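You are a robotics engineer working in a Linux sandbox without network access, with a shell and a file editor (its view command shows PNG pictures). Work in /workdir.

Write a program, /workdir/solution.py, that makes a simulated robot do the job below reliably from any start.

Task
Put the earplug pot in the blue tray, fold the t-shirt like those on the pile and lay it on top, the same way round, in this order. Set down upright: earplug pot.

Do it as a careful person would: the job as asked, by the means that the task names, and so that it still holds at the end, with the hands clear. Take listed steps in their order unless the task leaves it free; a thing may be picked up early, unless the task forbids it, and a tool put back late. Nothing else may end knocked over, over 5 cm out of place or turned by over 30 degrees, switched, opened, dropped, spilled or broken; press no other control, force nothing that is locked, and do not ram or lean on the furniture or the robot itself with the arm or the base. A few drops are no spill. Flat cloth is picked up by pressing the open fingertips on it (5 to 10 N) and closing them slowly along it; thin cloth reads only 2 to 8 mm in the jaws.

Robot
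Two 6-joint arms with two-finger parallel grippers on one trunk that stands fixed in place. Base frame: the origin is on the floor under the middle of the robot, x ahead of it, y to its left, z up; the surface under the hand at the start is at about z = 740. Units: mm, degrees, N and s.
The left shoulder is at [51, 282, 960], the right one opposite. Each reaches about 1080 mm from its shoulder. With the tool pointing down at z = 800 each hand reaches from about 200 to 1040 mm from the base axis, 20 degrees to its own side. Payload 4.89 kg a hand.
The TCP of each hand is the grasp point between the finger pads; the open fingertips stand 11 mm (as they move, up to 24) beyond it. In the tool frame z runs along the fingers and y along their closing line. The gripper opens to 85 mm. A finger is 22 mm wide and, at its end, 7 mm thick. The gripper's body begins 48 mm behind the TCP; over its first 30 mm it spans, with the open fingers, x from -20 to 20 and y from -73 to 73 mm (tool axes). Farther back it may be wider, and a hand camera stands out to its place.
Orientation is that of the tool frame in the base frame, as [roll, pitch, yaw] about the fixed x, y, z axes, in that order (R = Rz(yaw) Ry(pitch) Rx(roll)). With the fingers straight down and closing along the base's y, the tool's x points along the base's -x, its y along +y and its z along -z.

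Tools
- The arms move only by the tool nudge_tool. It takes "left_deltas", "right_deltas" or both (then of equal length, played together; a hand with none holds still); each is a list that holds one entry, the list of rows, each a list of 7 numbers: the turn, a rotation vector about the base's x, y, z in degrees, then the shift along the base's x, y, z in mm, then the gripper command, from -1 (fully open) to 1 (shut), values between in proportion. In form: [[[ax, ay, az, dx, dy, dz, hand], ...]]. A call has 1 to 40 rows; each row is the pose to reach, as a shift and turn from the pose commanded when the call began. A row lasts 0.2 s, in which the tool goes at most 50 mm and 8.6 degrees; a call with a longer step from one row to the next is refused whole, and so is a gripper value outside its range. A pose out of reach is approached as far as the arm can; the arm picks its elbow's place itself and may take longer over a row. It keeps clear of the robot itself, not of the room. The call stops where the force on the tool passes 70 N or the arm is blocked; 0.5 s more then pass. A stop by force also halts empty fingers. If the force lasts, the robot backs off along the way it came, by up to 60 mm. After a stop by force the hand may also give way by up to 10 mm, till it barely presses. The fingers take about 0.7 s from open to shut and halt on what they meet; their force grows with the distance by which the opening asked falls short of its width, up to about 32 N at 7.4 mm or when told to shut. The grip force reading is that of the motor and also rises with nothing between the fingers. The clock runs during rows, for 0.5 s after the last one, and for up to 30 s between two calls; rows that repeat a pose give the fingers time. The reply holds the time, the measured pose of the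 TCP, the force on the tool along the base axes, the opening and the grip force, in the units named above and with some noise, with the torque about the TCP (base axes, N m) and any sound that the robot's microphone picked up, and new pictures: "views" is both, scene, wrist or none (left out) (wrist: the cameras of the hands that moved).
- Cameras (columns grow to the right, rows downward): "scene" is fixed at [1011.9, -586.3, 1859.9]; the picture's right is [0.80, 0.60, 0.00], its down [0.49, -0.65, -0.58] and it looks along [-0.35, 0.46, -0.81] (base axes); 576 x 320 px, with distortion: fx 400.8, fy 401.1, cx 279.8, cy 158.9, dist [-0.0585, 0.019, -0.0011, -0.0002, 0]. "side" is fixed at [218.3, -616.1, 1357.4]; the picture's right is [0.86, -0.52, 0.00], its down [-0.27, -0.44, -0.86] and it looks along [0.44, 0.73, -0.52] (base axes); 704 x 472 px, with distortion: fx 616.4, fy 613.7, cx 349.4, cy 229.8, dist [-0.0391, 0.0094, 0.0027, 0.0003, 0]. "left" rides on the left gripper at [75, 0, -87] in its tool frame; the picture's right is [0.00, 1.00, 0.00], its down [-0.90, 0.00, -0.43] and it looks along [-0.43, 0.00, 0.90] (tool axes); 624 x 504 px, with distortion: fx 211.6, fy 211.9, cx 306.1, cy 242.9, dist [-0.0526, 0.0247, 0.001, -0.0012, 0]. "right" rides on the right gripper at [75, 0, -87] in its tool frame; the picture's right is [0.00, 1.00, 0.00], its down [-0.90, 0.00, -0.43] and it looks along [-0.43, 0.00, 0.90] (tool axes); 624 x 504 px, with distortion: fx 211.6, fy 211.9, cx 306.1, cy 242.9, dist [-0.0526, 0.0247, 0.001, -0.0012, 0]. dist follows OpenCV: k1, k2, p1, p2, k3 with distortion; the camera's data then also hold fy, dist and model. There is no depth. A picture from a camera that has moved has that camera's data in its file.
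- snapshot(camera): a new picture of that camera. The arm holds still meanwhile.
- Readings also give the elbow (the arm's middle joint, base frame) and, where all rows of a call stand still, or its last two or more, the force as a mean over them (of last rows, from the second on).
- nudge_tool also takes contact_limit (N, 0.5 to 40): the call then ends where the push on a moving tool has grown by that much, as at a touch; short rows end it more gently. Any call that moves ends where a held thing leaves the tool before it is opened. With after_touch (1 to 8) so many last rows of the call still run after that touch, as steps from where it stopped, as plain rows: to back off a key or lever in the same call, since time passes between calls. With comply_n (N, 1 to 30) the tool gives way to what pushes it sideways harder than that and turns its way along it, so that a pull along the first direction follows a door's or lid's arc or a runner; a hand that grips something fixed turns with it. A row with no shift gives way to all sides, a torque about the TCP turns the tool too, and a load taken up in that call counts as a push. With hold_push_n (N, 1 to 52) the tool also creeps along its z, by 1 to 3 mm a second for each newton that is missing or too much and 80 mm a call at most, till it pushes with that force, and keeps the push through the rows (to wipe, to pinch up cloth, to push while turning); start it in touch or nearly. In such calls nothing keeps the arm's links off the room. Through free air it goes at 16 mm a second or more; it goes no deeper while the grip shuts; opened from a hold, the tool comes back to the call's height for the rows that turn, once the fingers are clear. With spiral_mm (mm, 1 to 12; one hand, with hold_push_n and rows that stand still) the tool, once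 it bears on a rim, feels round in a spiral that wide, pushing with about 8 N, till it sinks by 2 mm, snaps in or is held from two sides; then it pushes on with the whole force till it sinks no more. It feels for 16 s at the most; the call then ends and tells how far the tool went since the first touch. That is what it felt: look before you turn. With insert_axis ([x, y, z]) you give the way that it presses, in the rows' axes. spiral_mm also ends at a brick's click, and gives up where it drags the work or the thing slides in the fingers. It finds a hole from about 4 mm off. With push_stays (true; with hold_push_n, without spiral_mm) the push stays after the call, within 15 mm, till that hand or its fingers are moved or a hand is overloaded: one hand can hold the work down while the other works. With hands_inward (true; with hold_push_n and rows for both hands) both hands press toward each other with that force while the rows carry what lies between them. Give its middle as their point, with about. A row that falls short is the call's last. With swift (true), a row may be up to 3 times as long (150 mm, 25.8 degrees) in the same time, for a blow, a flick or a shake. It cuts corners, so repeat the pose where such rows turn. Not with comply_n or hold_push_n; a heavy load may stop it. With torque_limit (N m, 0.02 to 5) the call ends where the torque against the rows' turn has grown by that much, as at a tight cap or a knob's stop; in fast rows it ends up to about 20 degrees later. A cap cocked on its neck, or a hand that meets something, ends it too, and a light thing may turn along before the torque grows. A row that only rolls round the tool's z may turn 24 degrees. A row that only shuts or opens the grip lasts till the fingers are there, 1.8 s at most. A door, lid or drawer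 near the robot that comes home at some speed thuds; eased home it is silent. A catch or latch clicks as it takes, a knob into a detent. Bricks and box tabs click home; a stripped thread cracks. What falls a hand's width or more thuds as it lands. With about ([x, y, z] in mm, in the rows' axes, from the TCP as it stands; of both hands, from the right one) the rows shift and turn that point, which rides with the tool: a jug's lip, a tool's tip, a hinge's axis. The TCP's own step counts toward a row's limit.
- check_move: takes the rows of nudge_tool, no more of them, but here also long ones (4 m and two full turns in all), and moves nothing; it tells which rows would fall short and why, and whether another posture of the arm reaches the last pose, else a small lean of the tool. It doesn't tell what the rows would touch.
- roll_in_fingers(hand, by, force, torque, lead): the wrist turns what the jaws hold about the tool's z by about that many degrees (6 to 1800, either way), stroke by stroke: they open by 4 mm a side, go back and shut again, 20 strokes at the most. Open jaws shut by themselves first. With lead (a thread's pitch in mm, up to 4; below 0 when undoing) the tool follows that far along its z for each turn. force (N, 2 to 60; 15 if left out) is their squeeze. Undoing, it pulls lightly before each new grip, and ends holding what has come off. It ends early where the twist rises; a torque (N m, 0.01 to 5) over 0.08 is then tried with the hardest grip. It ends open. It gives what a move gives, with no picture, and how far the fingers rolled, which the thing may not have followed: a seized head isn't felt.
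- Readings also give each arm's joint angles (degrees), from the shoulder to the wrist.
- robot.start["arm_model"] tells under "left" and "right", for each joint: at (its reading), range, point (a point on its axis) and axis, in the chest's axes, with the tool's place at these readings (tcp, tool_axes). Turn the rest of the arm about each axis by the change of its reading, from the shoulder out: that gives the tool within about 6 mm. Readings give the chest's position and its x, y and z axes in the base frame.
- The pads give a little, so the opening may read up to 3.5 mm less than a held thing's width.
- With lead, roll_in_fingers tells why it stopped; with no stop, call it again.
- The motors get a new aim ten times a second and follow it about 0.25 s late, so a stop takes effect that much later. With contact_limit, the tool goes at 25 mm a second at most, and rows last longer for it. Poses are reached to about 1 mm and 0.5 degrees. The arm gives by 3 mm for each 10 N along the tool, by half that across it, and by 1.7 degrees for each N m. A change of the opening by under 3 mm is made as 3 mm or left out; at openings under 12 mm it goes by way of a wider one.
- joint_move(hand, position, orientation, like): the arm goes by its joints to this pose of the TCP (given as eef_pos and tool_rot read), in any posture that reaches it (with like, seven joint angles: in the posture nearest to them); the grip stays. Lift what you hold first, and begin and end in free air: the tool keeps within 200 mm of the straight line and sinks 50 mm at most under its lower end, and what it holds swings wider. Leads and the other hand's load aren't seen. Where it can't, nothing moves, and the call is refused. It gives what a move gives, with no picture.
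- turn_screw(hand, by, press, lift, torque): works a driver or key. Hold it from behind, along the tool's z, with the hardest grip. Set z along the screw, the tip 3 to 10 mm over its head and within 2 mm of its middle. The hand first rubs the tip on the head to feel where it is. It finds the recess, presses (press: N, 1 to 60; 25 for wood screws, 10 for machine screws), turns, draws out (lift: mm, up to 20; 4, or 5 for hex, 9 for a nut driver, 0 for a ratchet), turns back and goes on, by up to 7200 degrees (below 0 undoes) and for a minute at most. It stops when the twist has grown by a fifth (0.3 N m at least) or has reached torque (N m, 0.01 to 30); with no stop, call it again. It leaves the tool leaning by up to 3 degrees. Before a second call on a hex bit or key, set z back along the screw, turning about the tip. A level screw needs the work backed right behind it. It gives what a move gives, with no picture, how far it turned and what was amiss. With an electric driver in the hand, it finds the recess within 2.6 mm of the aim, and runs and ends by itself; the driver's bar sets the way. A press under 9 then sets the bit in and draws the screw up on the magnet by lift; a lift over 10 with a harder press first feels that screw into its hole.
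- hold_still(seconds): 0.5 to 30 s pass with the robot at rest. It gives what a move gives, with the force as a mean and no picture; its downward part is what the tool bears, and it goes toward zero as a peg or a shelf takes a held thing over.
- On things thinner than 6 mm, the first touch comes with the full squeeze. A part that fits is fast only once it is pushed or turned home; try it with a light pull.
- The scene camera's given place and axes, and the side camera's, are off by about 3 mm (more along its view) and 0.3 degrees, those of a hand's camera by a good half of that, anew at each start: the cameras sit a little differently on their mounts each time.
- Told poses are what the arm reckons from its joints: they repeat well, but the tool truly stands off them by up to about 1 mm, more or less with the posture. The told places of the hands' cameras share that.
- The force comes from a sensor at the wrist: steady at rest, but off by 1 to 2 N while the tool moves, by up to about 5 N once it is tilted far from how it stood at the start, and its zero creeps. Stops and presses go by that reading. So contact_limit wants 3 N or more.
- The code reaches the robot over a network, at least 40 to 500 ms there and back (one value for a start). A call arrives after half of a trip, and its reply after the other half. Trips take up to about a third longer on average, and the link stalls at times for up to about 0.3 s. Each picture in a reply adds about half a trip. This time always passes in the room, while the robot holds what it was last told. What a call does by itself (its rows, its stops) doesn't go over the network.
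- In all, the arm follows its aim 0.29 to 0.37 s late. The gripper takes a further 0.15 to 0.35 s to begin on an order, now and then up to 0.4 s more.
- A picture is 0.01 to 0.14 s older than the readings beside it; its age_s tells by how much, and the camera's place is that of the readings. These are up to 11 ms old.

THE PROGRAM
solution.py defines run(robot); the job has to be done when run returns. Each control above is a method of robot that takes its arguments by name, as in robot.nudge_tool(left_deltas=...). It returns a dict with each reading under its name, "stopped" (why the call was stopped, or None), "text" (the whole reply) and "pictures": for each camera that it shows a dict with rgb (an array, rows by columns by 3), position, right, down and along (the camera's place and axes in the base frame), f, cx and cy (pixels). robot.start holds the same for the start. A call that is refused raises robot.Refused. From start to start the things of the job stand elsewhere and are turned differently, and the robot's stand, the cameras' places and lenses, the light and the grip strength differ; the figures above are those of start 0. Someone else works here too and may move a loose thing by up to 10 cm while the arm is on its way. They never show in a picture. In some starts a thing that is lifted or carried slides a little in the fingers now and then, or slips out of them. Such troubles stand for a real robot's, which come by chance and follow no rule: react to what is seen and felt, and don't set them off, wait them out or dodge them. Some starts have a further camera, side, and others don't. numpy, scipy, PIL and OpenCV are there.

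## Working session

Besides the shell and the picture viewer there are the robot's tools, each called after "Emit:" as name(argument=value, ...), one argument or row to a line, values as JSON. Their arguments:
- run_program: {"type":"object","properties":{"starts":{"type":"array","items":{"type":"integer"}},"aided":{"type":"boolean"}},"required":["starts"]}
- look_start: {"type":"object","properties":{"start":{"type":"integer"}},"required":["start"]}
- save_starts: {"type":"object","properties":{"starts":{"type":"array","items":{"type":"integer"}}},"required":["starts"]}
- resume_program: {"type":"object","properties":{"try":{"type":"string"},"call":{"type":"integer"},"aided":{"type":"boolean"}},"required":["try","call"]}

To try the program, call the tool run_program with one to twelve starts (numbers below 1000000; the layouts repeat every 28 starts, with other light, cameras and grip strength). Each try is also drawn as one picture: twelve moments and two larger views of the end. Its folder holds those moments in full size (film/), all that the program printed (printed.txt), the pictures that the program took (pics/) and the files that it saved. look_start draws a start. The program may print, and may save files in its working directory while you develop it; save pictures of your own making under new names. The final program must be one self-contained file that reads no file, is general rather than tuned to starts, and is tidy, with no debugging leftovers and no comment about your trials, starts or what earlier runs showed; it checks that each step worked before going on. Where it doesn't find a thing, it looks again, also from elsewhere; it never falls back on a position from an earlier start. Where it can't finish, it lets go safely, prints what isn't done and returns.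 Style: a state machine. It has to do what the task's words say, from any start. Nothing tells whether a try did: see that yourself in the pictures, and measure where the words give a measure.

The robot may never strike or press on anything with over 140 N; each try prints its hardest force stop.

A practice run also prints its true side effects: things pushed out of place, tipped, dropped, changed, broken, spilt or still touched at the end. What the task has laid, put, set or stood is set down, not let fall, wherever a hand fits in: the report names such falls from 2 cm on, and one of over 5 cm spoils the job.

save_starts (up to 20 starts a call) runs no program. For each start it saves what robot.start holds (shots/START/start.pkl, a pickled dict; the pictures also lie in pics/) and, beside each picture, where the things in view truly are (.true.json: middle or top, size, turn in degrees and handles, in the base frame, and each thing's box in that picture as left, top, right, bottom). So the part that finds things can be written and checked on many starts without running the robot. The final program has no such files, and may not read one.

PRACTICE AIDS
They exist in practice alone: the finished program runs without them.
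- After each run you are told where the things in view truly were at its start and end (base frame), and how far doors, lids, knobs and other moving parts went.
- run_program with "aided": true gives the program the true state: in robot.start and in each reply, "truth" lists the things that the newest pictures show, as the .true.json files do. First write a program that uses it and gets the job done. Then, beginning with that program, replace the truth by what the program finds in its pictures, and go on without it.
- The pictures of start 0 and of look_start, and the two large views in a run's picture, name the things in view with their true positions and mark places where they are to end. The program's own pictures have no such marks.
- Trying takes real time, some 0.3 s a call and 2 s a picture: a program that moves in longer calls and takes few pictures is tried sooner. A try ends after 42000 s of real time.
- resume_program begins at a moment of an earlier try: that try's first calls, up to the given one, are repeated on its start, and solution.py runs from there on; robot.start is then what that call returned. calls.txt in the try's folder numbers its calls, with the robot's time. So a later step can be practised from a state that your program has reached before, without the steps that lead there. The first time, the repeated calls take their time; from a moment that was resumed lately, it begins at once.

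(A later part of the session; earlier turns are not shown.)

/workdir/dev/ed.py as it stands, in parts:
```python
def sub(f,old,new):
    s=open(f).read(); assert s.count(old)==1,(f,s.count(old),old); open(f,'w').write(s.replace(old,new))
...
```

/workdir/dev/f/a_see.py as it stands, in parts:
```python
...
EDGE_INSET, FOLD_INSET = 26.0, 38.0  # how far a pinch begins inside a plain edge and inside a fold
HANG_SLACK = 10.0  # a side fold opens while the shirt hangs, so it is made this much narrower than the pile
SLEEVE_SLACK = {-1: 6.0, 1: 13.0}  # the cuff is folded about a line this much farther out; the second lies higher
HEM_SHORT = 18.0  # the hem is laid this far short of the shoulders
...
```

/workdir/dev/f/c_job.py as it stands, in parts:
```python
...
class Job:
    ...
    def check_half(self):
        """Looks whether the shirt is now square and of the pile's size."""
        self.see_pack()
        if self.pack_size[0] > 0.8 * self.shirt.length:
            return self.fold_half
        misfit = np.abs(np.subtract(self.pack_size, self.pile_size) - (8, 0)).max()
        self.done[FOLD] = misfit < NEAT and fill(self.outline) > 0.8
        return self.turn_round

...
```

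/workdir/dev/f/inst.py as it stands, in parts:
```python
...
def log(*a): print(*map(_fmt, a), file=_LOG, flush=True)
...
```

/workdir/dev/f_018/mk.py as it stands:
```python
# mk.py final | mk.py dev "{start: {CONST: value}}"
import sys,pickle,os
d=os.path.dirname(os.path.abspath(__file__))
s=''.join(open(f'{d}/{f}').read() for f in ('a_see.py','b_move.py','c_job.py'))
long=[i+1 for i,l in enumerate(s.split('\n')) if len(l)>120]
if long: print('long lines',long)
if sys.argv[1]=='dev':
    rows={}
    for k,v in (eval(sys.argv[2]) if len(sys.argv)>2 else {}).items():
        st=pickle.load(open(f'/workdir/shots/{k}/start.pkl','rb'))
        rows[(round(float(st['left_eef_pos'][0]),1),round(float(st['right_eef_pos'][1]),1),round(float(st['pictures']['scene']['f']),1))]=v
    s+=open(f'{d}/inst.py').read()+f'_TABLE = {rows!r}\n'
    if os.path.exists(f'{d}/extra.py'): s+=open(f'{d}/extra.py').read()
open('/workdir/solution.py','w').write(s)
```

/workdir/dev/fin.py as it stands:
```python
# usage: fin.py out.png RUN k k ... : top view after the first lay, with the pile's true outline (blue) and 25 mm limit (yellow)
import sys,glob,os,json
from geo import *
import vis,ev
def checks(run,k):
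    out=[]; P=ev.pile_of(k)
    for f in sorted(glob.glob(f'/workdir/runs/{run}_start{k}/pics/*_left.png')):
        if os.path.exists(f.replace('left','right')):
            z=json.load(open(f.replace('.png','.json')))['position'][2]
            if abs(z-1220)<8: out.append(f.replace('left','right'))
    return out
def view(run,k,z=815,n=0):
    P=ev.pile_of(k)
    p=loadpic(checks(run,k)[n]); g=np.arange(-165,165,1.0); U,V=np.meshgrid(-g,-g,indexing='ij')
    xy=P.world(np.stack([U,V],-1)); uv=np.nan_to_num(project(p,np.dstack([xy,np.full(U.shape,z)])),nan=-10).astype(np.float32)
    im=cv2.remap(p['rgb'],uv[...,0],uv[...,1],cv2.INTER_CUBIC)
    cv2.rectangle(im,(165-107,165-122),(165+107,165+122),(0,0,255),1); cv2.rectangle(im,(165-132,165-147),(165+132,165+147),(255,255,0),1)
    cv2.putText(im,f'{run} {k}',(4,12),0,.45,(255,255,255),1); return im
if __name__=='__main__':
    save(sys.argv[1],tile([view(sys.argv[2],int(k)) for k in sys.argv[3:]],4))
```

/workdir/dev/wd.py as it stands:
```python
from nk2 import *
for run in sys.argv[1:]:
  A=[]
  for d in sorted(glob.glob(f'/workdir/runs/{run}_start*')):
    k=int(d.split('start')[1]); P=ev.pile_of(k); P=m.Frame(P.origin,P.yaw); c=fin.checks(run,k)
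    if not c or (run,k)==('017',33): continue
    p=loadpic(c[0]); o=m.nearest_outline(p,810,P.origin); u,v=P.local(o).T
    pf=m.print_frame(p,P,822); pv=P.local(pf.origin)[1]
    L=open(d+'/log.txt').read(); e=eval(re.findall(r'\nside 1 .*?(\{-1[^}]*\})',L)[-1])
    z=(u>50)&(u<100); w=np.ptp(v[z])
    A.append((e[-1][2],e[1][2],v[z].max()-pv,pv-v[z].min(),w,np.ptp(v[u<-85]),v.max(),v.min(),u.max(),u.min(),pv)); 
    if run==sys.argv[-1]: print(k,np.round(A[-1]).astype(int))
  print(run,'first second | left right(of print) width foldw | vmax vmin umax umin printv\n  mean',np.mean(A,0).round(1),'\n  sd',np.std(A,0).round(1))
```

Emit:
run_program(
  starts=[67,58,65,66,56,62,95,86,93,94,84,90],
  aided=true,
)

```text
start 67: the program ran to its end; ended at 150 s after 46 calls; force stops 0; side effects: none; picture: runs/023_start67/film.png
truly, at the start (base frame, mm): earplug pot middle [652.0, 11.0, 766.0], turned -32.0 degrees; tray top [820.0, -202.0, 744.0], turned -83.0 degrees; small t-shirt middle [702.0, 281.0, 742.0], its own corners (two of the hem, then the upper outer ends) [[449.0, 90.0, 742.0], [436.0, 454.0, 742.0], [819.0, 560.0, 743.0], [838.0, 11.0, 743.0]], the middle of its top edge [926.0, 289.0, 742.0], 100% lying open; folded t-shirt middle [558.0, -166.0, 792.0], turned -90.0 degrees; folded t-shirt middle [565.0, -160.0, 771.0], turned -89.0 degrees; folded t-shirt middle [557.0, -168.0, 750.0], turned -91.0 degrees; blue tray middle [820.0, -202.0, 757.0], turned -83.0 degrees
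truly, at the end (base frame, mm): earplug pot middle [821.0, -205.0, 770.0], turned 18.0 degrees; tray top [820.0, -202.0, 744.0], turned -83.0 degrees; small t-shirt middle [552.0, -171.0, 815.0], its own corners (two of the hem, then the upper outer ends) [[647.0, -133.0, 819.0], [652.0, -219.0, 809.0], [614.0, -133.0, 816.0], [617.0, -212.0, 826.0]], the middle of its top edge [678.0, -172.0, 802.0], 28% lying open; folded t-shirt middle [558.0, -166.0, 792.0], turned -90.0 degrees; folded t-shirt middle [565.0, -160.0, 771.0], turned -89.0 degrees; folded t-shirt middle [557.0, -168.0, 750.0], turned -91.0 degrees; blue tray middle [820.0, -202.0, 757.0], turned -83.0 degrees
Done.

start 58: the program ran to its end; ended at 160 s after 44 calls; force stops 0; side effects: none; picture: runs/023_start58/film.png
truly, at the start (base frame, mm): earplug pot middle [733.0, -162.0, 766.0], turned -133.0 degrees; tray top [772.0, -320.0, 744.0], turned -98.0 degrees; small t-shirt middle [638.0, 222.0, 742.0], its own corners (two of the hem, then the upper outer ends) [[378.0, 40.0, 742.0], [379.0, 405.0, 742.0], [765.0, 496.0, 743.0], [764.0, -53.0, 743.0]], the middle of its top edge [862.0, 221.0, 742.0], 100% lying open; folded t-shirt middle [511.0, -250.0, 792.0], turned -91.0 degrees; folded t-shirt middle [516.0, -244.0, 771.0], turned -90.0 degrees; folded t-shirt middle [510.0, -253.0, 750.0], turned -92.0 degrees; blue tray middle [772.0, -320.0, 757.0], turned -98.0 degrees
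truly, at the end (base frame, mm): earplug pot middle [773.0, -322.0, 770.0], turned -131.0 degrees; tray top [772.0, -320.0, 744.0], turned -98.0 degrees; small t-shirt middle [505.0, -248.0, 815.0], its own corners (two of the hem, then the upper outer ends) [[603.0, -175.0, 809.0], [601.0, -294.0, 808.0], [550.0, -211.0, 808.0], [563.0, -274.0, 826.0]], the middle of its top edge [635.0, -248.0, 798.0], 29% lying open; folded t-shirt middle [511.0, -250.0, 792.0], turned -91.0 degrees; folded t-shirt middle [516.0, -244.0, 771.0], turned -90.0 degrees; folded t-shirt middle [510.0, -253.0, 750.0], turned -92.0 degrees; blue tray middle [772.0, -320.0, 757.0], turned -98.0 degrees
Done.

start 65: the program ran to its end; ended at 144 s after 45 calls; force stops 0; side effects: none; picture: runs/023_start65/film.png
truly, at the start (base frame, mm): earplug pot middle [789.0, -69.0, 766.0], turned 152.0 degrees; tray top [771.0, -194.0, 744.0], turned -96.0 degrees; small t-shirt middle [595.0, 275.0, 742.0], its own corners (two of the hem, then the upper outer ends) [[325.0, 109.0, 742.0], [347.0, 473.0, 742.0], [738.0, 542.0, 743.0], [705.0, -6.0, 743.0]], the middle of its top edge [819.0, 262.0, 742.0], 100% lying open; folded t-shirt middle [501.0, -198.0, 792.0], turned -97.0 degrees; folded t-shirt middle [505.0, -198.0, 771.0], turned -96.0 degrees; folded t-shirt middle [499.0, -205.0, 750.0], turned -98.0 degrees; blue tray middle [771.0, -194.0, 757.0], turned -96.0 degrees
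truly, at the end (base frame, mm): earplug pot middle [774.0, -194.0, 770.0], turned -165.0 degrees; tray top [771.0, -194.0, 744.0], turned -96.0 degrees; small t-shirt middle [492.0, -199.0, 814.0], its own corners (two of the hem, then the upper outer ends) [[592.0, -172.0, 807.0], [577.0, -275.0, 806.0], [560.0, -173.0, 814.0], [535.0, -249.0, 825.0]], the middle of its top edge [623.0, -212.0, 801.0], 30% lying open; folded t-shirt middle [501.0, -198.0, 792.0], turned -97.0 degrees; folded t-shirt middle [505.0, -198.0, 771.0], turned -96.0 degrees; folded t-shirt middle [499.0, -205.0, 750.0], turned -98.0 degrees; blue tray middle [771.0, -194.0, 757.0], turned -96.0 degrees
Done.

start 66: the program ran to its end; ended at 151 s after 44 calls; force stops 0; side effects: none; picture: runs/023_start66/film.png
truly, at the start (base frame, mm): earplug pot middle [686.0, -187.0, 766.0], turned -9.0 degrees; tray top [916.0, -151.0, 744.0], turned 82.0 degrees; small t-shirt middle [685.0, 170.0, 742.0], its own corners (two of the hem, then the upper outer ends) [[437.0, -28.0, 742.0], [414.0, 336.0, 742.0], [794.0, 452.0, 743.0], [829.0, -96.0, 743.0]], the middle of its top edge [909.0, 184.0, 742.0], 100% lying open; folded t-shirt middle [585.0, -369.0, 792.0], turned -104.0 degrees; folded t-shirt middle [590.0, -372.0, 771.0], turned -103.0 degrees; folded t-shirt middle [583.0, -375.0, 750.0], turned -106.0 degrees; blue tray middle [916.0, -151.0, 757.0], turned 82.0 degrees
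truly, at the end (base frame, mm): earplug pot middle [917.0, -152.0, 770.0], turned -10.0 degrees; tray top [916.0, -151.0, 744.0], turned 82.0 degrees; small t-shirt middle [578.0, -371.0, 814.0], its own corners (two of the hem, then the upper outer ends) [[677.0, -358.0, 811.0], [647.0, -447.0, 807.0], [652.0, -353.0, 823.0], [620.0, -422.0, 822.0]], the middle of its top edge [707.0, -402.0, 794.0], 30% lying open; folded t-shirt middle [585.0, -369.0, 792.0], turned -104.0 degrees; folded t-shirt middle [590.0, -372.0, 771.0], turned -103.0 degrees; folded t-shirt middle [583.0, -375.0, 750.0], turned -106.0 degrees
Done.

start 56: the program ran to its end; ended at 149 s after 45 calls; force stops 0; side effects: none; picture: runs/023_start56/film.png
truly, at the start (base frame, mm): earplug pot middle [800.0, -77.0, 766.0], turned -107.0 degrees; tray top [749.0, -209.0, 744.0], turned -67.0 degrees; small t-shirt middle [587.0, 254.0, 742.0], its own corners (two of the hem, then the upper outer ends) [[340.0, 55.0, 742.0], [316.0, 419.0, 742.0], [695.0, 537.0, 743.0], [732.0, -11.0, 743.0]], the middle of its top edge [810.0, 270.0, 742.0], 100% lying open; folded t-shirt middle [497.0, -256.0, 792.0], turned -84.0 degrees; folded t-shirt middle [504.0, -244.0, 771.0], turned -83.0 degrees; folded t-shirt middle [499.0, -253.0, 750.0], turned -85.0 degrees; blue tray middle [749.0, -209.0, 757.0], turned -67.0 degrees
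truly, at the end (base frame, mm): earplug pot middle [751.0, -214.0, 770.0], turned -118.0 degrees; tray top [749.0, -209.0, 744.0], turned -67.0 degrees; small t-shirt middle [486.0, -261.0, 814.0], its own corners (two of the hem, then the upper outer ends) [[562.0, -196.0, 805.0], [589.0, -299.0, 808.0], [552.0, -217.0, 819.0], [548.0, -295.0, 821.0]], the middle of its top edge [614.0, -245.0, 804.0], 30% lying open; folded t-shirt middle [497.0, -256.0, 792.0], turned -84.0 degrees; folded t-shirt middle [504.0, -244.0, 771.0], turned -83.0 degrees; folded t-shirt middle [499.0, -253.0, 750.0], turned -85.0 degrees; blue tray middle [749.0, -209.0, 757.0], turned -67.0 degrees
Done.

start 62: the program ran to its end; ended at 147 s after 45 calls; force stops 0; side effects: none; picture: runs/023_start62/film.png
truly, at the start (base frame, mm): earplug pot middle [853.0, -108.0, 766.0], turned -40.0 degrees; tray top [770.0, -310.0, 744.0], turned -114.0 degrees; small t-shirt middle [709.0, 213.0, 742.0], its own corners (two of the hem, then the upper outer ends) [[448.0, 32.0, 742.0], [451.0, 397.0, 742.0], [838.0, 486.0, 743.0], [834.0, -62.0, 743.0]], the middle of its top edge [933.0, 211.0, 742.0], 100% lying open; folded t-shirt middle [528.0, -282.0, 792.0], turned -85.0 degrees; folded t-shirt middle [535.0, -271.0, 771.0], turned -83.0 degrees; blue tray middle [770.0, -310.0, 757.0], turned -114.0 degrees; folded t-shirt middle [530.0, -280.0, 750.0], turned -86.0 degrees
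truly, at the end (base frame, mm): earplug pot middle [770.0, -312.0, 770.0], turned -41.0 degrees; tray top [770.0, -310.0, 744.0], turned -114.0 degrees; small t-shirt middle [514.0, -291.0, 813.0], its own corners (two of the hem, then the upper outer ends) [[604.0, -242.0, 808.0], [595.0, -376.0, 816.0], [588.0, -278.0, 808.0], [590.0, -313.0, 821.0]], the middle of its top edge [647.0, -270.0, 803.0], 31% lying open; folded t-shirt middle [528.0, -282.0, 792.0], turned -85.0 degrees; folded t-shirt middle [535.0, -271.0, 771.0], turned -83.0 degrees; folded t-shirt middle [530.0, -280.0, 750.0], turned -86.0 degrees; blue tray middle [770.0, -310.0, 757.0], turned -114.0 degrees
Done.

start 95: the program ran to its end; ended at 162 s after 45 calls; force stops 0; side effects: none; picture: runs/023_start95/film.png
truly, at the start (base frame, mm): earplug pot middle [652.0, 11.0, 766.0], turned -32.0 degrees; tray top [820.0, -202.0, 744.0], turned -83.0 degrees; small t-shirt middle [702.0, 281.0, 742.0], its own corners (two of the hem, then the upper outer ends) [[449.0, 90.0, 742.0], [436.0, 454.0, 742.0], [819.0, 560.0, 743.0], [838.0, 11.0, 743.0]], the middle of its top edge [926.0, 289.0, 742.0], 100% lying open; folded t-shirt middle [558.0, -166.0, 792.0], turned -90.0 degrees; folded t-shirt middle [565.0, -160.0, 771.0], turned -89.0 degrees; folded t-shirt middle [557.0, -168.0, 750.0], turned -91.0 degrees; blue tray middle [820.0, -202.0, 757.0], turned -83.0 degrees
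truly, at the end (base frame, mm): earplug pot middle [816.0, -206.0, 770.0], turned 19.0 degrees; tray top [820.0, -202.0, 744.0], turned -83.0 degrees; small t-shirt middle [554.0, -173.0, 815.0], its own corners (two of the hem, then the upper outer ends) [[643.0, -133.0, 815.0], [649.0, -221.0, 806.0], [627.0, -130.0, 813.0], [608.0, -222.0, 826.0]], the middle of its top edge [685.0, -170.0, 793.0], 28% lying open; folded t-shirt middle [558.0, -166.0, 792.0], turned -90.0 degrees; folded t-shirt middle [565.0, -160.0, 771.0], turned -89.0 degrees; folded t-shirt middle [557.0, -168.0, 750.0], turned -91.0 degrees; blue tray middle [820.0, -202.0, 757.0], turned -83.0 degrees
Done.

start 86: the program ran to its end; ended at 143 s after 45 calls; force stops 0; side effects: none; picture: runs/023_start86/film.png
truly, at the start (base frame, mm): earplug pot middle [733.0, -162.0, 766.0], turned -133.0 degrees; tray top [772.0, -320.0, 744.0], turned -98.0 degrees; small t-shirt middle [638.0, 222.0, 742.0], its own corners (two of the hem, then the upper outer ends) [[378.0, 40.0, 742.0], [379.0, 405.0, 742.0], [765.0, 496.0, 743.0], [764.0, -53.0, 743.0]], the middle of its top edge [862.0, 221.0, 742.0], 100% lying open; folded t-shirt middle [511.0, -250.0, 792.0], turned -91.0 degrees; folded t-shirt middle [516.0, -244.0, 771.0], turned -90.0 degrees; folded t-shirt middle [510.0, -253.0, 750.0], turned -92.0 degrees; blue tray middle [772.0, -320.0, 757.0], turned -98.0 degrees
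truly, at the end (base frame, mm): earplug pot middle [772.0, -321.0, 770.0], turned -133.0 degrees; tray top [772.0, -320.0, 744.0], turned -98.0 degrees; small t-shirt middle [504.0, -250.0, 813.0], its own corners (two of the hem, then the upper outer ends) [[601.0, -200.0, 806.0], [593.0, -307.0, 806.0], [581.0, -208.0, 810.0], [559.0, -294.0, 819.0]], the middle of its top edge [637.0, -249.0, 796.0], 30% lying open; folded t-shirt middle [511.0, -250.0, 792.0], turned -91.0 degrees; folded t-shirt middle [516.0, -244.0, 771.0], turned -90.0 degrees; folded t-shirt middle [510.0, -253.0, 750.0], turned -92.0 degrees; blue tray middle [772.0, -320.0, 757.0], turned -98.0 degrees
Done.

start 93: the program ran to its end; ended at 149 s after 44 calls; force stops 0; side effects: none; picture: runs/023_start93/film.png
truly, at the start (base frame, mm): earplug pot middle [789.0, -69.0, 766.0], turned 152.0 degrees; tray top [771.0, -194.0, 744.0], turned -96.0 degrees; small t-shirt middle [595.0, 275.0, 742.0], its own corners (two of the hem, then the upper outer ends) [[325.0, 109.0, 742.0], [347.0, 473.0, 742.0], [738.0, 542.0, 743.0], [705.0, -6.0, 743.0]], the middle of its top edge [819.0, 262.0, 742.0], 100% lying open; folded t-shirt middle [501.0, -198.0, 792.0], turned -97.0 degrees; folded t-shirt middle [505.0, -198.0, 771.0], turned -96.0 degrees; folded t-shirt middle [499.0, -205.0, 750.0], turned -98.0 degrees; blue tray middle [771.0, -194.0, 757.0], turned -96.0 degrees
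truly, at the end (base frame, mm): earplug pot middle [771.0, -196.0, 770.0], turned 111.0 degrees; tray top [771.0, -194.0, 744.0], turned -96.0 degrees; small t-shirt middle [492.0, -197.0, 814.0], its own corners (two of the hem, then the upper outer ends) [[586.0, -171.0, 806.0], [584.0, -251.0, 807.0], [551.0, -171.0, 815.0], [547.0, -245.0, 817.0]], the middle of its top edge [626.0, -208.0, 796.0], 29% lying open; folded t-shirt middle [501.0, -198.0, 792.0], turned -97.0 degrees; folded t-shirt middle [505.0, -198.0, 771.0], turned -96.0 degrees; folded t-shirt middle [499.0, -205.0, 750.0], turned -98.0 degrees; blue tray middle [771.0, -194.0, 757.0], turned -96.0 degrees
Done.

start 94: the program ran to its end; ended at 148 s after 44 calls; force stops 0; side effects: none; picture: runs/023_start94/film.png
truly, at the start (base frame, mm): earplug pot middle [686.0, -187.0, 766.0], turned -9.0 degrees; tray top [916.0, -151.0, 744.0], turned 82.0 degrees; small t-shirt middle [685.0, 170.0, 742.0], its own corners (two of the hem, then the upper outer ends) [[437.0, -28.0, 742.0], [414.0, 336.0, 742.0], [794.0, 452.0, 743.0], [829.0, -96.0, 743.0]], the middle of its top edge [909.0, 184.0, 742.0], 100% lying open; folded t-shirt middle [585.0, -369.0, 792.0], turned -104.0 degrees; folded t-shirt middle [590.0, -372.0, 771.0], turned -103.0 degrees; folded t-shirt middle [583.0, -375.0, 750.0], turned -106.0 degrees
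truly, at the end (base frame, mm): earplug pot middle [917.0, -152.0, 770.0], turned -13.0 degrees; tray top [916.0, -151.0, 744.0], turned 82.0 degrees; small t-shirt middle [571.0, -372.0, 815.0], its own corners (two of the hem, then the upper outer ends) [[672.0, -338.0, 807.0], [631.0, -453.0, 819.0], [650.0, -363.0, 807.0], [613.0, -433.0, 833.0]], the middle of its top edge [701.0, -407.0, 803.0], 29% lying open; folded t-shirt middle [585.0, -369.0, 792.0], turned -104.0 degrees; folded t-shirt middle [590.0, -372.0, 771.0], turned -103.0 degrees; folded t-shirt middle [583.0, -375.0, 750.0], turned -106.0 degrees
Done.

start 84: the program ran to its end; ended at 158 s after 45 calls; force stops 0; side effects: none; picture: runs/023_start84/film.png
truly, at the start (base frame, mm): earplug pot middle [800.0, -77.0, 766.0], turned -107.0 degrees; tray top [749.0, -209.0, 744.0], turned -67.0 degrees; small t-shirt middle [587.0, 254.0, 742.0], its own corners (two of the hem, then the upper outer ends) [[340.0, 55.0, 742.0], [316.0, 419.0, 742.0], [695.0, 537.0, 743.0], [732.0, -11.0, 743.0]], the middle of its top edge [810.0, 270.0, 742.0], 100% lying open; folded t-shirt middle [497.0, -256.0, 792.0], turned -84.0 degrees; folded t-shirt middle [504.0, -244.0, 771.0], turned -83.0 degrees; folded t-shirt middle [499.0, -253.0, 750.0], turned -85.0 degrees; blue tray middle [749.0, -209.0, 757.0], turned -67.0 degrees
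truly, at the end (base frame, mm): earplug pot middle [749.0, -207.0, 770.0], turned -116.0 degrees; tray top [749.0, -209.0, 744.0], turned -67.0 degrees; small t-shirt middle [501.0, -254.0, 816.0], its own corners (two of the hem, then the upper outer ends) [[573.0, -192.0, 819.0], [601.0, -298.0, 806.0], [561.0, -203.0, 811.0], [574.0, -287.0, 829.0]], the middle of its top edge [624.0, -244.0, 791.0], 28% lying open; folded t-shirt middle [497.0, -256.0, 792.0], turned -84.0 degrees; folded t-shirt middle [504.0, -244.0, 771.0], turned -83.0 degrees; folded t-shirt middle [499.0, -253.0, 750.0], turned -85.0 degrees; blue tray middle [749.0, -209.0, 757.0], turned -67.0 degrees
Done.

start 90: the program ran to its end; ended at 162 s after 45 calls; force stops 0; side effects: none; picture: runs/023_start90/film.png
truly, at the start (base frame, mm): earplug pot middle [853.0, -108.0, 766.0], turned -40.0 degrees; tray top [770.0, -310.0, 744.0], turned -114.0 degrees; small t-shirt middle [709.0, 213.0, 742.0], its own corners (two of the hem, then the upper outer ends) [[448.0, 32.0, 742.0], [451.0, 397.0, 742.0], [838.0, 486.0, 743.0], [834.0, -62.0, 743.0]], the middle of its top edge [933.0, 211.0, 742.0], 100% lying open; folded t-shirt middle [528.0, -282.0, 792.0], turned -85.0 degrees; folded t-shirt middle [535.0, -271.0, 771.0], turned -83.0 degrees; folded t-shirt middle [530.0, -280.0, 750.0], turned -86.0 degrees; blue tray middle [770.0, -310.0, 757.0], turned -114.0 degrees
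truly, at the end (base frame, mm): earplug pot middle [770.0, -310.0, 770.0], turned -41.0 degrees; tray top [770.0, -310.0, 744.0], turned -114.0 degrees; small t-shirt middle [524.0, -283.0, 814.0], its own corners (two of the hem, then the upper outer ends) [[608.0, -232.0, 806.0], [621.0, -345.0, 804.0], [578.0, -234.0, 816.0], [585.0, -327.0, 826.0]], the middle of its top edge [651.0, -274.0, 799.0], 28% lying open; folded t-shirt middle [528.0, -282.0, 792.0], turned -85.0 degrees; folded t-shirt middle [535.0, -271.0, 771.0], turned -83.0 degrees; folded t-shirt middle [530.0, -280.0, 750.0], turned -86.0 degrees; blue tray middle [770.0, -310.0, 757.0], turned -114.0 degrees
Done.
```

```bash
cd /workdir/dev; python fin.py o.png 023 67 58 65 66 56 62 95 86 93 94 84 90; python wd.py 023; python ev.py 023 67 58 65 66 56 62 95 86 93 94 84 90 | cut -c1-200; cd ../runs; grep -h "FAIL" 023*/log.txt | grep -v "pat_pack\|set_pot\|turn_round\|row 4 (left" | cut -c1-250; python - <<'E'
import glob,re,numpy as np
for d in sorted(glob.glob('023_*')):
    m=0
    for l in open(d+'/log.txt'):
        if 'fold_half/' in l or 'lay_pack/' in l or 'pat_pack' in l or 'lift_pack/' in l:
            for f in re.findall(r'F\[(\S+?)\]',l): m=max(m,abs(eval(f)[1]))
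    print(d[-2:],m,end='; ')
E
```

```text
56 [ 104   97  116  114  230  203  107 -123  126 -135   -9]
58 [ 103   95  117  105  222  203  117 -105  131 -123    1]
62 [  98   98  106  123  230  201  108 -121  126 -140    2]
65 [  99   99  106  121  227  210  109 -119  127 -128    2]
66 [  99   98  103  125  228  202  103 -124  128 -133    0]
67 [  95   98  106  109  216  193  102 -114  126 -125   -5]
84 [  97   92  110  111  222  193  114 -108  132 -115    3]
86 [  99   93  105  117  223  197  109 -113  127 -132    4]
90 [ 100   94  110  117  226  202  111 -116  129 -124    1]
93 [ 101   95  111  105  216  201  111 -105  129 -132    0]
94 [  93   93  111  115  226  192  106 -120  130 -136   -5]
95 [  94   92  102  112  213  189   96 -117  128 -125   -6]
023 first second | left right(of print) width foldw | vmax vmin umax umin printv
  mean [  98.5   95.4  108.6  114.5  223.1  198.9  107.8 -115.4  128.3 -129.
   -0.8] 
  sd [3.2 2.5 4.5 6.2 5.4 6.  5.4 6.3 1.9 6.7 3.9]
67 seen [-2. -3.] cen [-6. -5.] neck [120.  -6.] top 834 cor [[-122, -91, 810], [113, -110, 807], [114, 88, 810], [-116, 88, 816]] hem [[89, 33], [94, -53]]
58 seen [-0. -3.] cen [-6.  2.] neck [124.   4.] top 837 cor [[-113, -94, 816], [123, -92, 802], [108, 109, 807], [-118, 95, 813]] hem [[91, 77], [91, -42]]
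65 seen [-3. -1.] cen [-9. -2.] neck [123.   1.] top 832 cor [[-117, -98, 817], [109, -114, 803], [111, 105, 805], [-117, 99, 816]] hem [[87, 37], [85, -67]]
66 seen [-3. -4.] cen [-6. -4.] neck [126.  -3.] top 834 cor [[-126, -88, 811], [107, -114, 792], [123, 102, 807], [-114, 96, 818]] hem [[87, 33], [79, -61]]
56 seen [-3. -7.] cen [-11.  -4.] neck [118.  -1.] top 834 cor [[-127, -97, 813], [110, -115, 800], [103, 103, 809], [-127, 93, 820]] hem [[71, 53], [87, -52]]
62 seen [-5. -2.] cen [-15.  -8.] neck [120.   2.] top 832 cor [[-133, -94, 811], [108, -113, 800], [111, 97, 806], [-128, 84, 804]] hem [[79, 33], [59, -99]]
95 seen [-2. -4.] cen [-4. -7.] neck [127.  -4.] top 836 cor [[-118, -96, 817], [120, -109, 796], [118, 88, 800], [-116, 83, 824]] hem [[85, 33], [91, -55]]
86 seen [-3. -2.] cen [-7. -0.] neck [126.   3.] top 832 cor [[-121, -91, 810], [117, -102, 799], [115, 108, 804], [-124, 88, 820]] hem [[89, 52], [83, -56]]
93 seen [-3. -3.] cen [-9. -0.] neck [125.   5.] top 832 cor [[-122, -94, 819], [124, -91, 799], [113, 111, 805], [-126, 86, 809]] hem [[81, 37], [89, -42]]
94 seen [-3. -2.] cen [-13.  -6.] neck [122.  -9.] top 841 cor [[-127, -90, 817], [101, -110, 796], [118, 85, 808], [-128, 88, 817]] hem [[77, 51], [65, -70]]
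84 seen [ 0. -0.] cen [4. 2.] neck [128.  -1.] top 835 cor [[-110, -90, 811], [130, -96, 800], [126, 93, 806], [-112, 88, 815]] hem [[82, 56], [99, -53]]
90 seen [-1. -1.] cen [-4. -1.] neck [123.  -3.] top 834 cor [[-112, -91, 810], [115, -106, 803], [112, 103, 807], [-114, 96, 821]] hem [[84, 43], [87, -71]]
56 1.2; 58 2.4; 62 2.0; 65 1.5; 66 2.0; 67 1.4; 84 1.3; 86 1.6; 90 2.3; 93 1.9; 94 3.0; 95 3.1; 
```

View /workdir/dev/o.png

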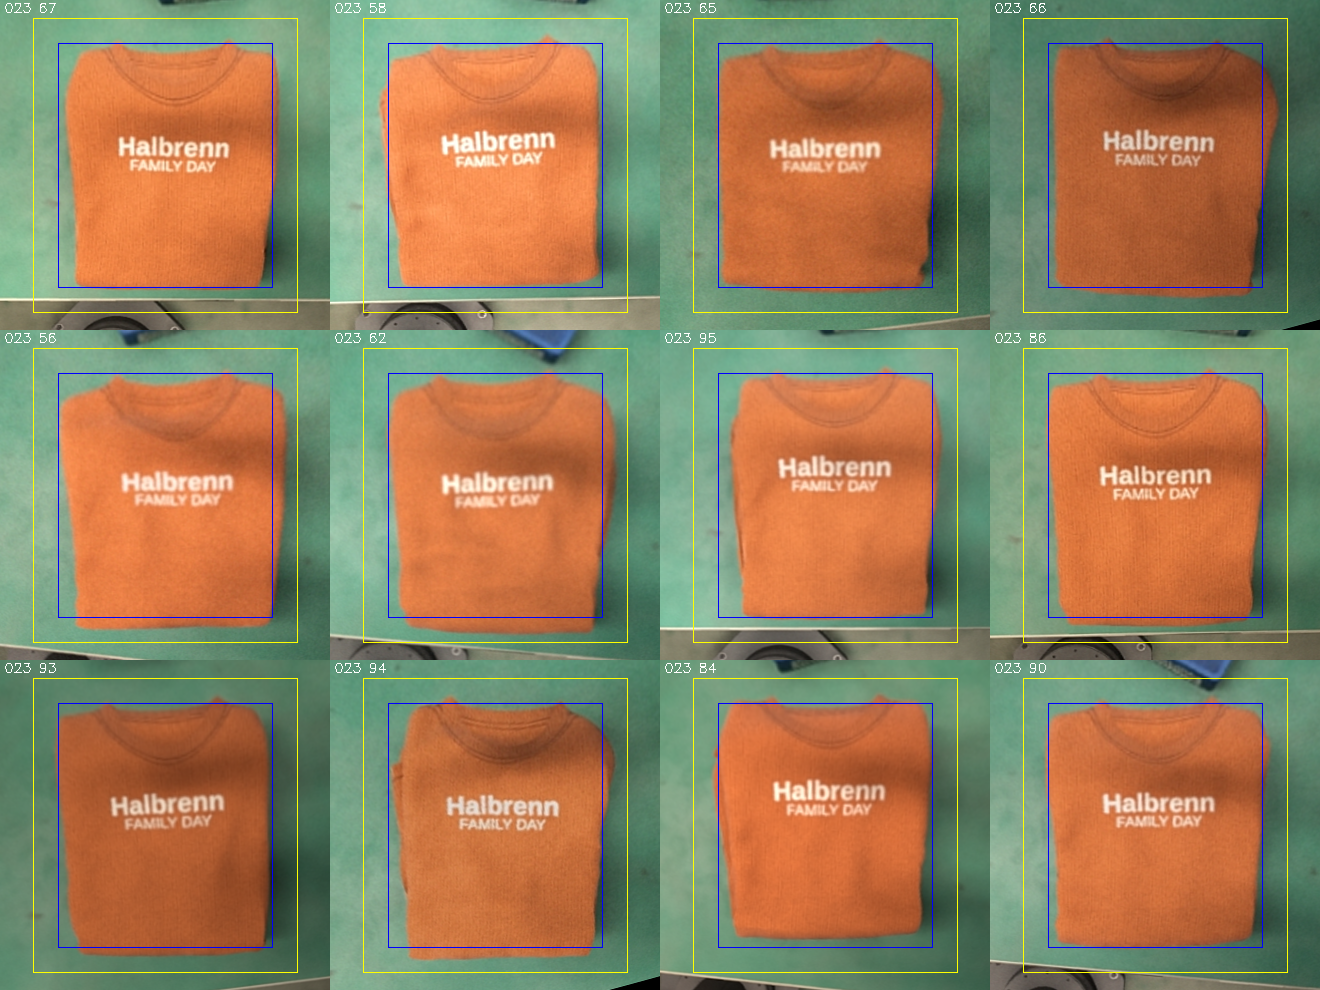

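```bash
cd /workdir/dev; python - <<'E'
from ed import *
sub('f/a_see.py','HANG_SLACK = 10.0 ','HANG_SLACK = 12.0 ')
sub('f/a_see.py','''SLEEVE_SLACK = {-1: 6.0, 1: 13.0}  # the cuff is folded about a line this much farther out; the second lies higher''',
'''SLEEVE_SLACK = {-1: 9.0, 1: 14.0}  # for each side, how much farther out than the hem the cuff is folded over''')
sub('f/c_job.py','self.pile_size) - (8, 0)).max()','self.pile_size) - (8, -HANG_SLACK)).max()')
E
python f/mk.py final; for s in $(seq 1 20); do python sim2.py $((s%14)) $s 2>&1 | tail -3; done | grep -vc "Done.$"; python t_all.py 2>&1 | tail -5; python -m pyflakes ../solution.py 2>&1 | head; grep -n "open(\|log(\|truth\|print(" ../solution.py; sed -n 1,48p ../solution.py; md5sum ../solution.py; cp ../solution.py solution_024.py
```

```text
0
32 3 shirt 25 177
38 3 pot (array([ -3., -21.]), None)
63 3 shirt 26 171
84 3 shirt 44 150
54
python3.13: No module named pyflakes
472:    red = np.log(sample(pic, pic["rgb"][..., 0], xy, z) + 10).reshape(shape)
1226:        print("Stopped:", why)
1230:    print("Not done: " + "; ".join(undone) + "." if undone else "Done.")
"""Puts the earplug pot in the blue tray, folds the t-shirt like those on the pile and lays it on top.

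Lengths are in mm and angles in degrees, in the robot's base frame. The states of the job (class Job):

    survey
    seek_pot -> aim_at_pot -> grip_pot -> carry_pot (or right_pot, if it lies) -> set_pot -> leave_pot -> seek_pot
    view_shirt -> fold_side -> check_side (for each side) -> fold_half -> check_half
    turn_round -> lift_pack -> lay_pack -> pat_pack -> check_pile -> seek_pot (a last look at the tray)
"""
from collections import Counter
from contextlib import suppress

import cv2
import numpy as np
from scipy.spatial import cKDTree
from scipy.spatial.transform import Rotation

# The robot
HANDS = ("left", "right")
SHOULDER_AXIS = {"left": np.array([60.0, 420.0]), "right": np.array([60.0, -420.0])}
SHOULDER_Z = 960.0
NEAREST, FARTHEST = 178.0, 792.0  # usable distance from shoulder to wrist
OPEN = 85.0
TIP = 24.0  # from the TCP to the shut fingertips
LOOKOUTS = (((600, 520), (700, -200)), ((700, 200), (800, -350)), ((800, 350), (500, -300)), ((500, 300), (650, -550)))

# The things
TABLE_Z = 740.0
POT_WIDTH, POT_HEIGHT, LID_HEIGHT = 33.0, 52.0, 10.0
POT_GRIP = POT_WIDTH - 6
TRAY_WIDTH, TRAY_HEIGHT, TRAY_FLOOR = 108.0, 35.0, 4.0
PILE_AREA = 100e3  # a pile shows smaller than this, an open shirt larger

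# Handling the cloth
EDGE_INSET, FOLD_INSET = 26.0, 38.0  # how far a pinch begins inside a plain edge and inside a fold
HANG_SLACK = 12.0  # a side fold opens while the shirt hangs, so it is made this much narrower than the pile
SLEEVE_SLACK = {-1: 9.0, 1: 14.0}  # for each side, how much farther out than the hem the cuff is folded over
HEM_SHORT = 18.0  # the hem is laid this far short of the shoulders
LAY_SPREAD, LAY_STRETCH = 78.0, 3.0  # each hand's distance from the shirt's middle, and how far it draws it taut
LAY_END = 34.0  # from the fold to the fingertips, once the shirt is laid
PATS = ((29.0, 24.0), (82.0, 40.0))  # how far from the fold, and with what opening, the laid shirt is patted flat
NEAT = 25.0  # how far a neatly folded shirt may be off the pile's size and edges

POT = "putting the earplug pot in the blue tray"
FOLD = "folding the t-shirt"
LAY = "laying the t-shirt neatly on the pile"


0675588875343ede410fcf41966b27e1  ../solution.py
```

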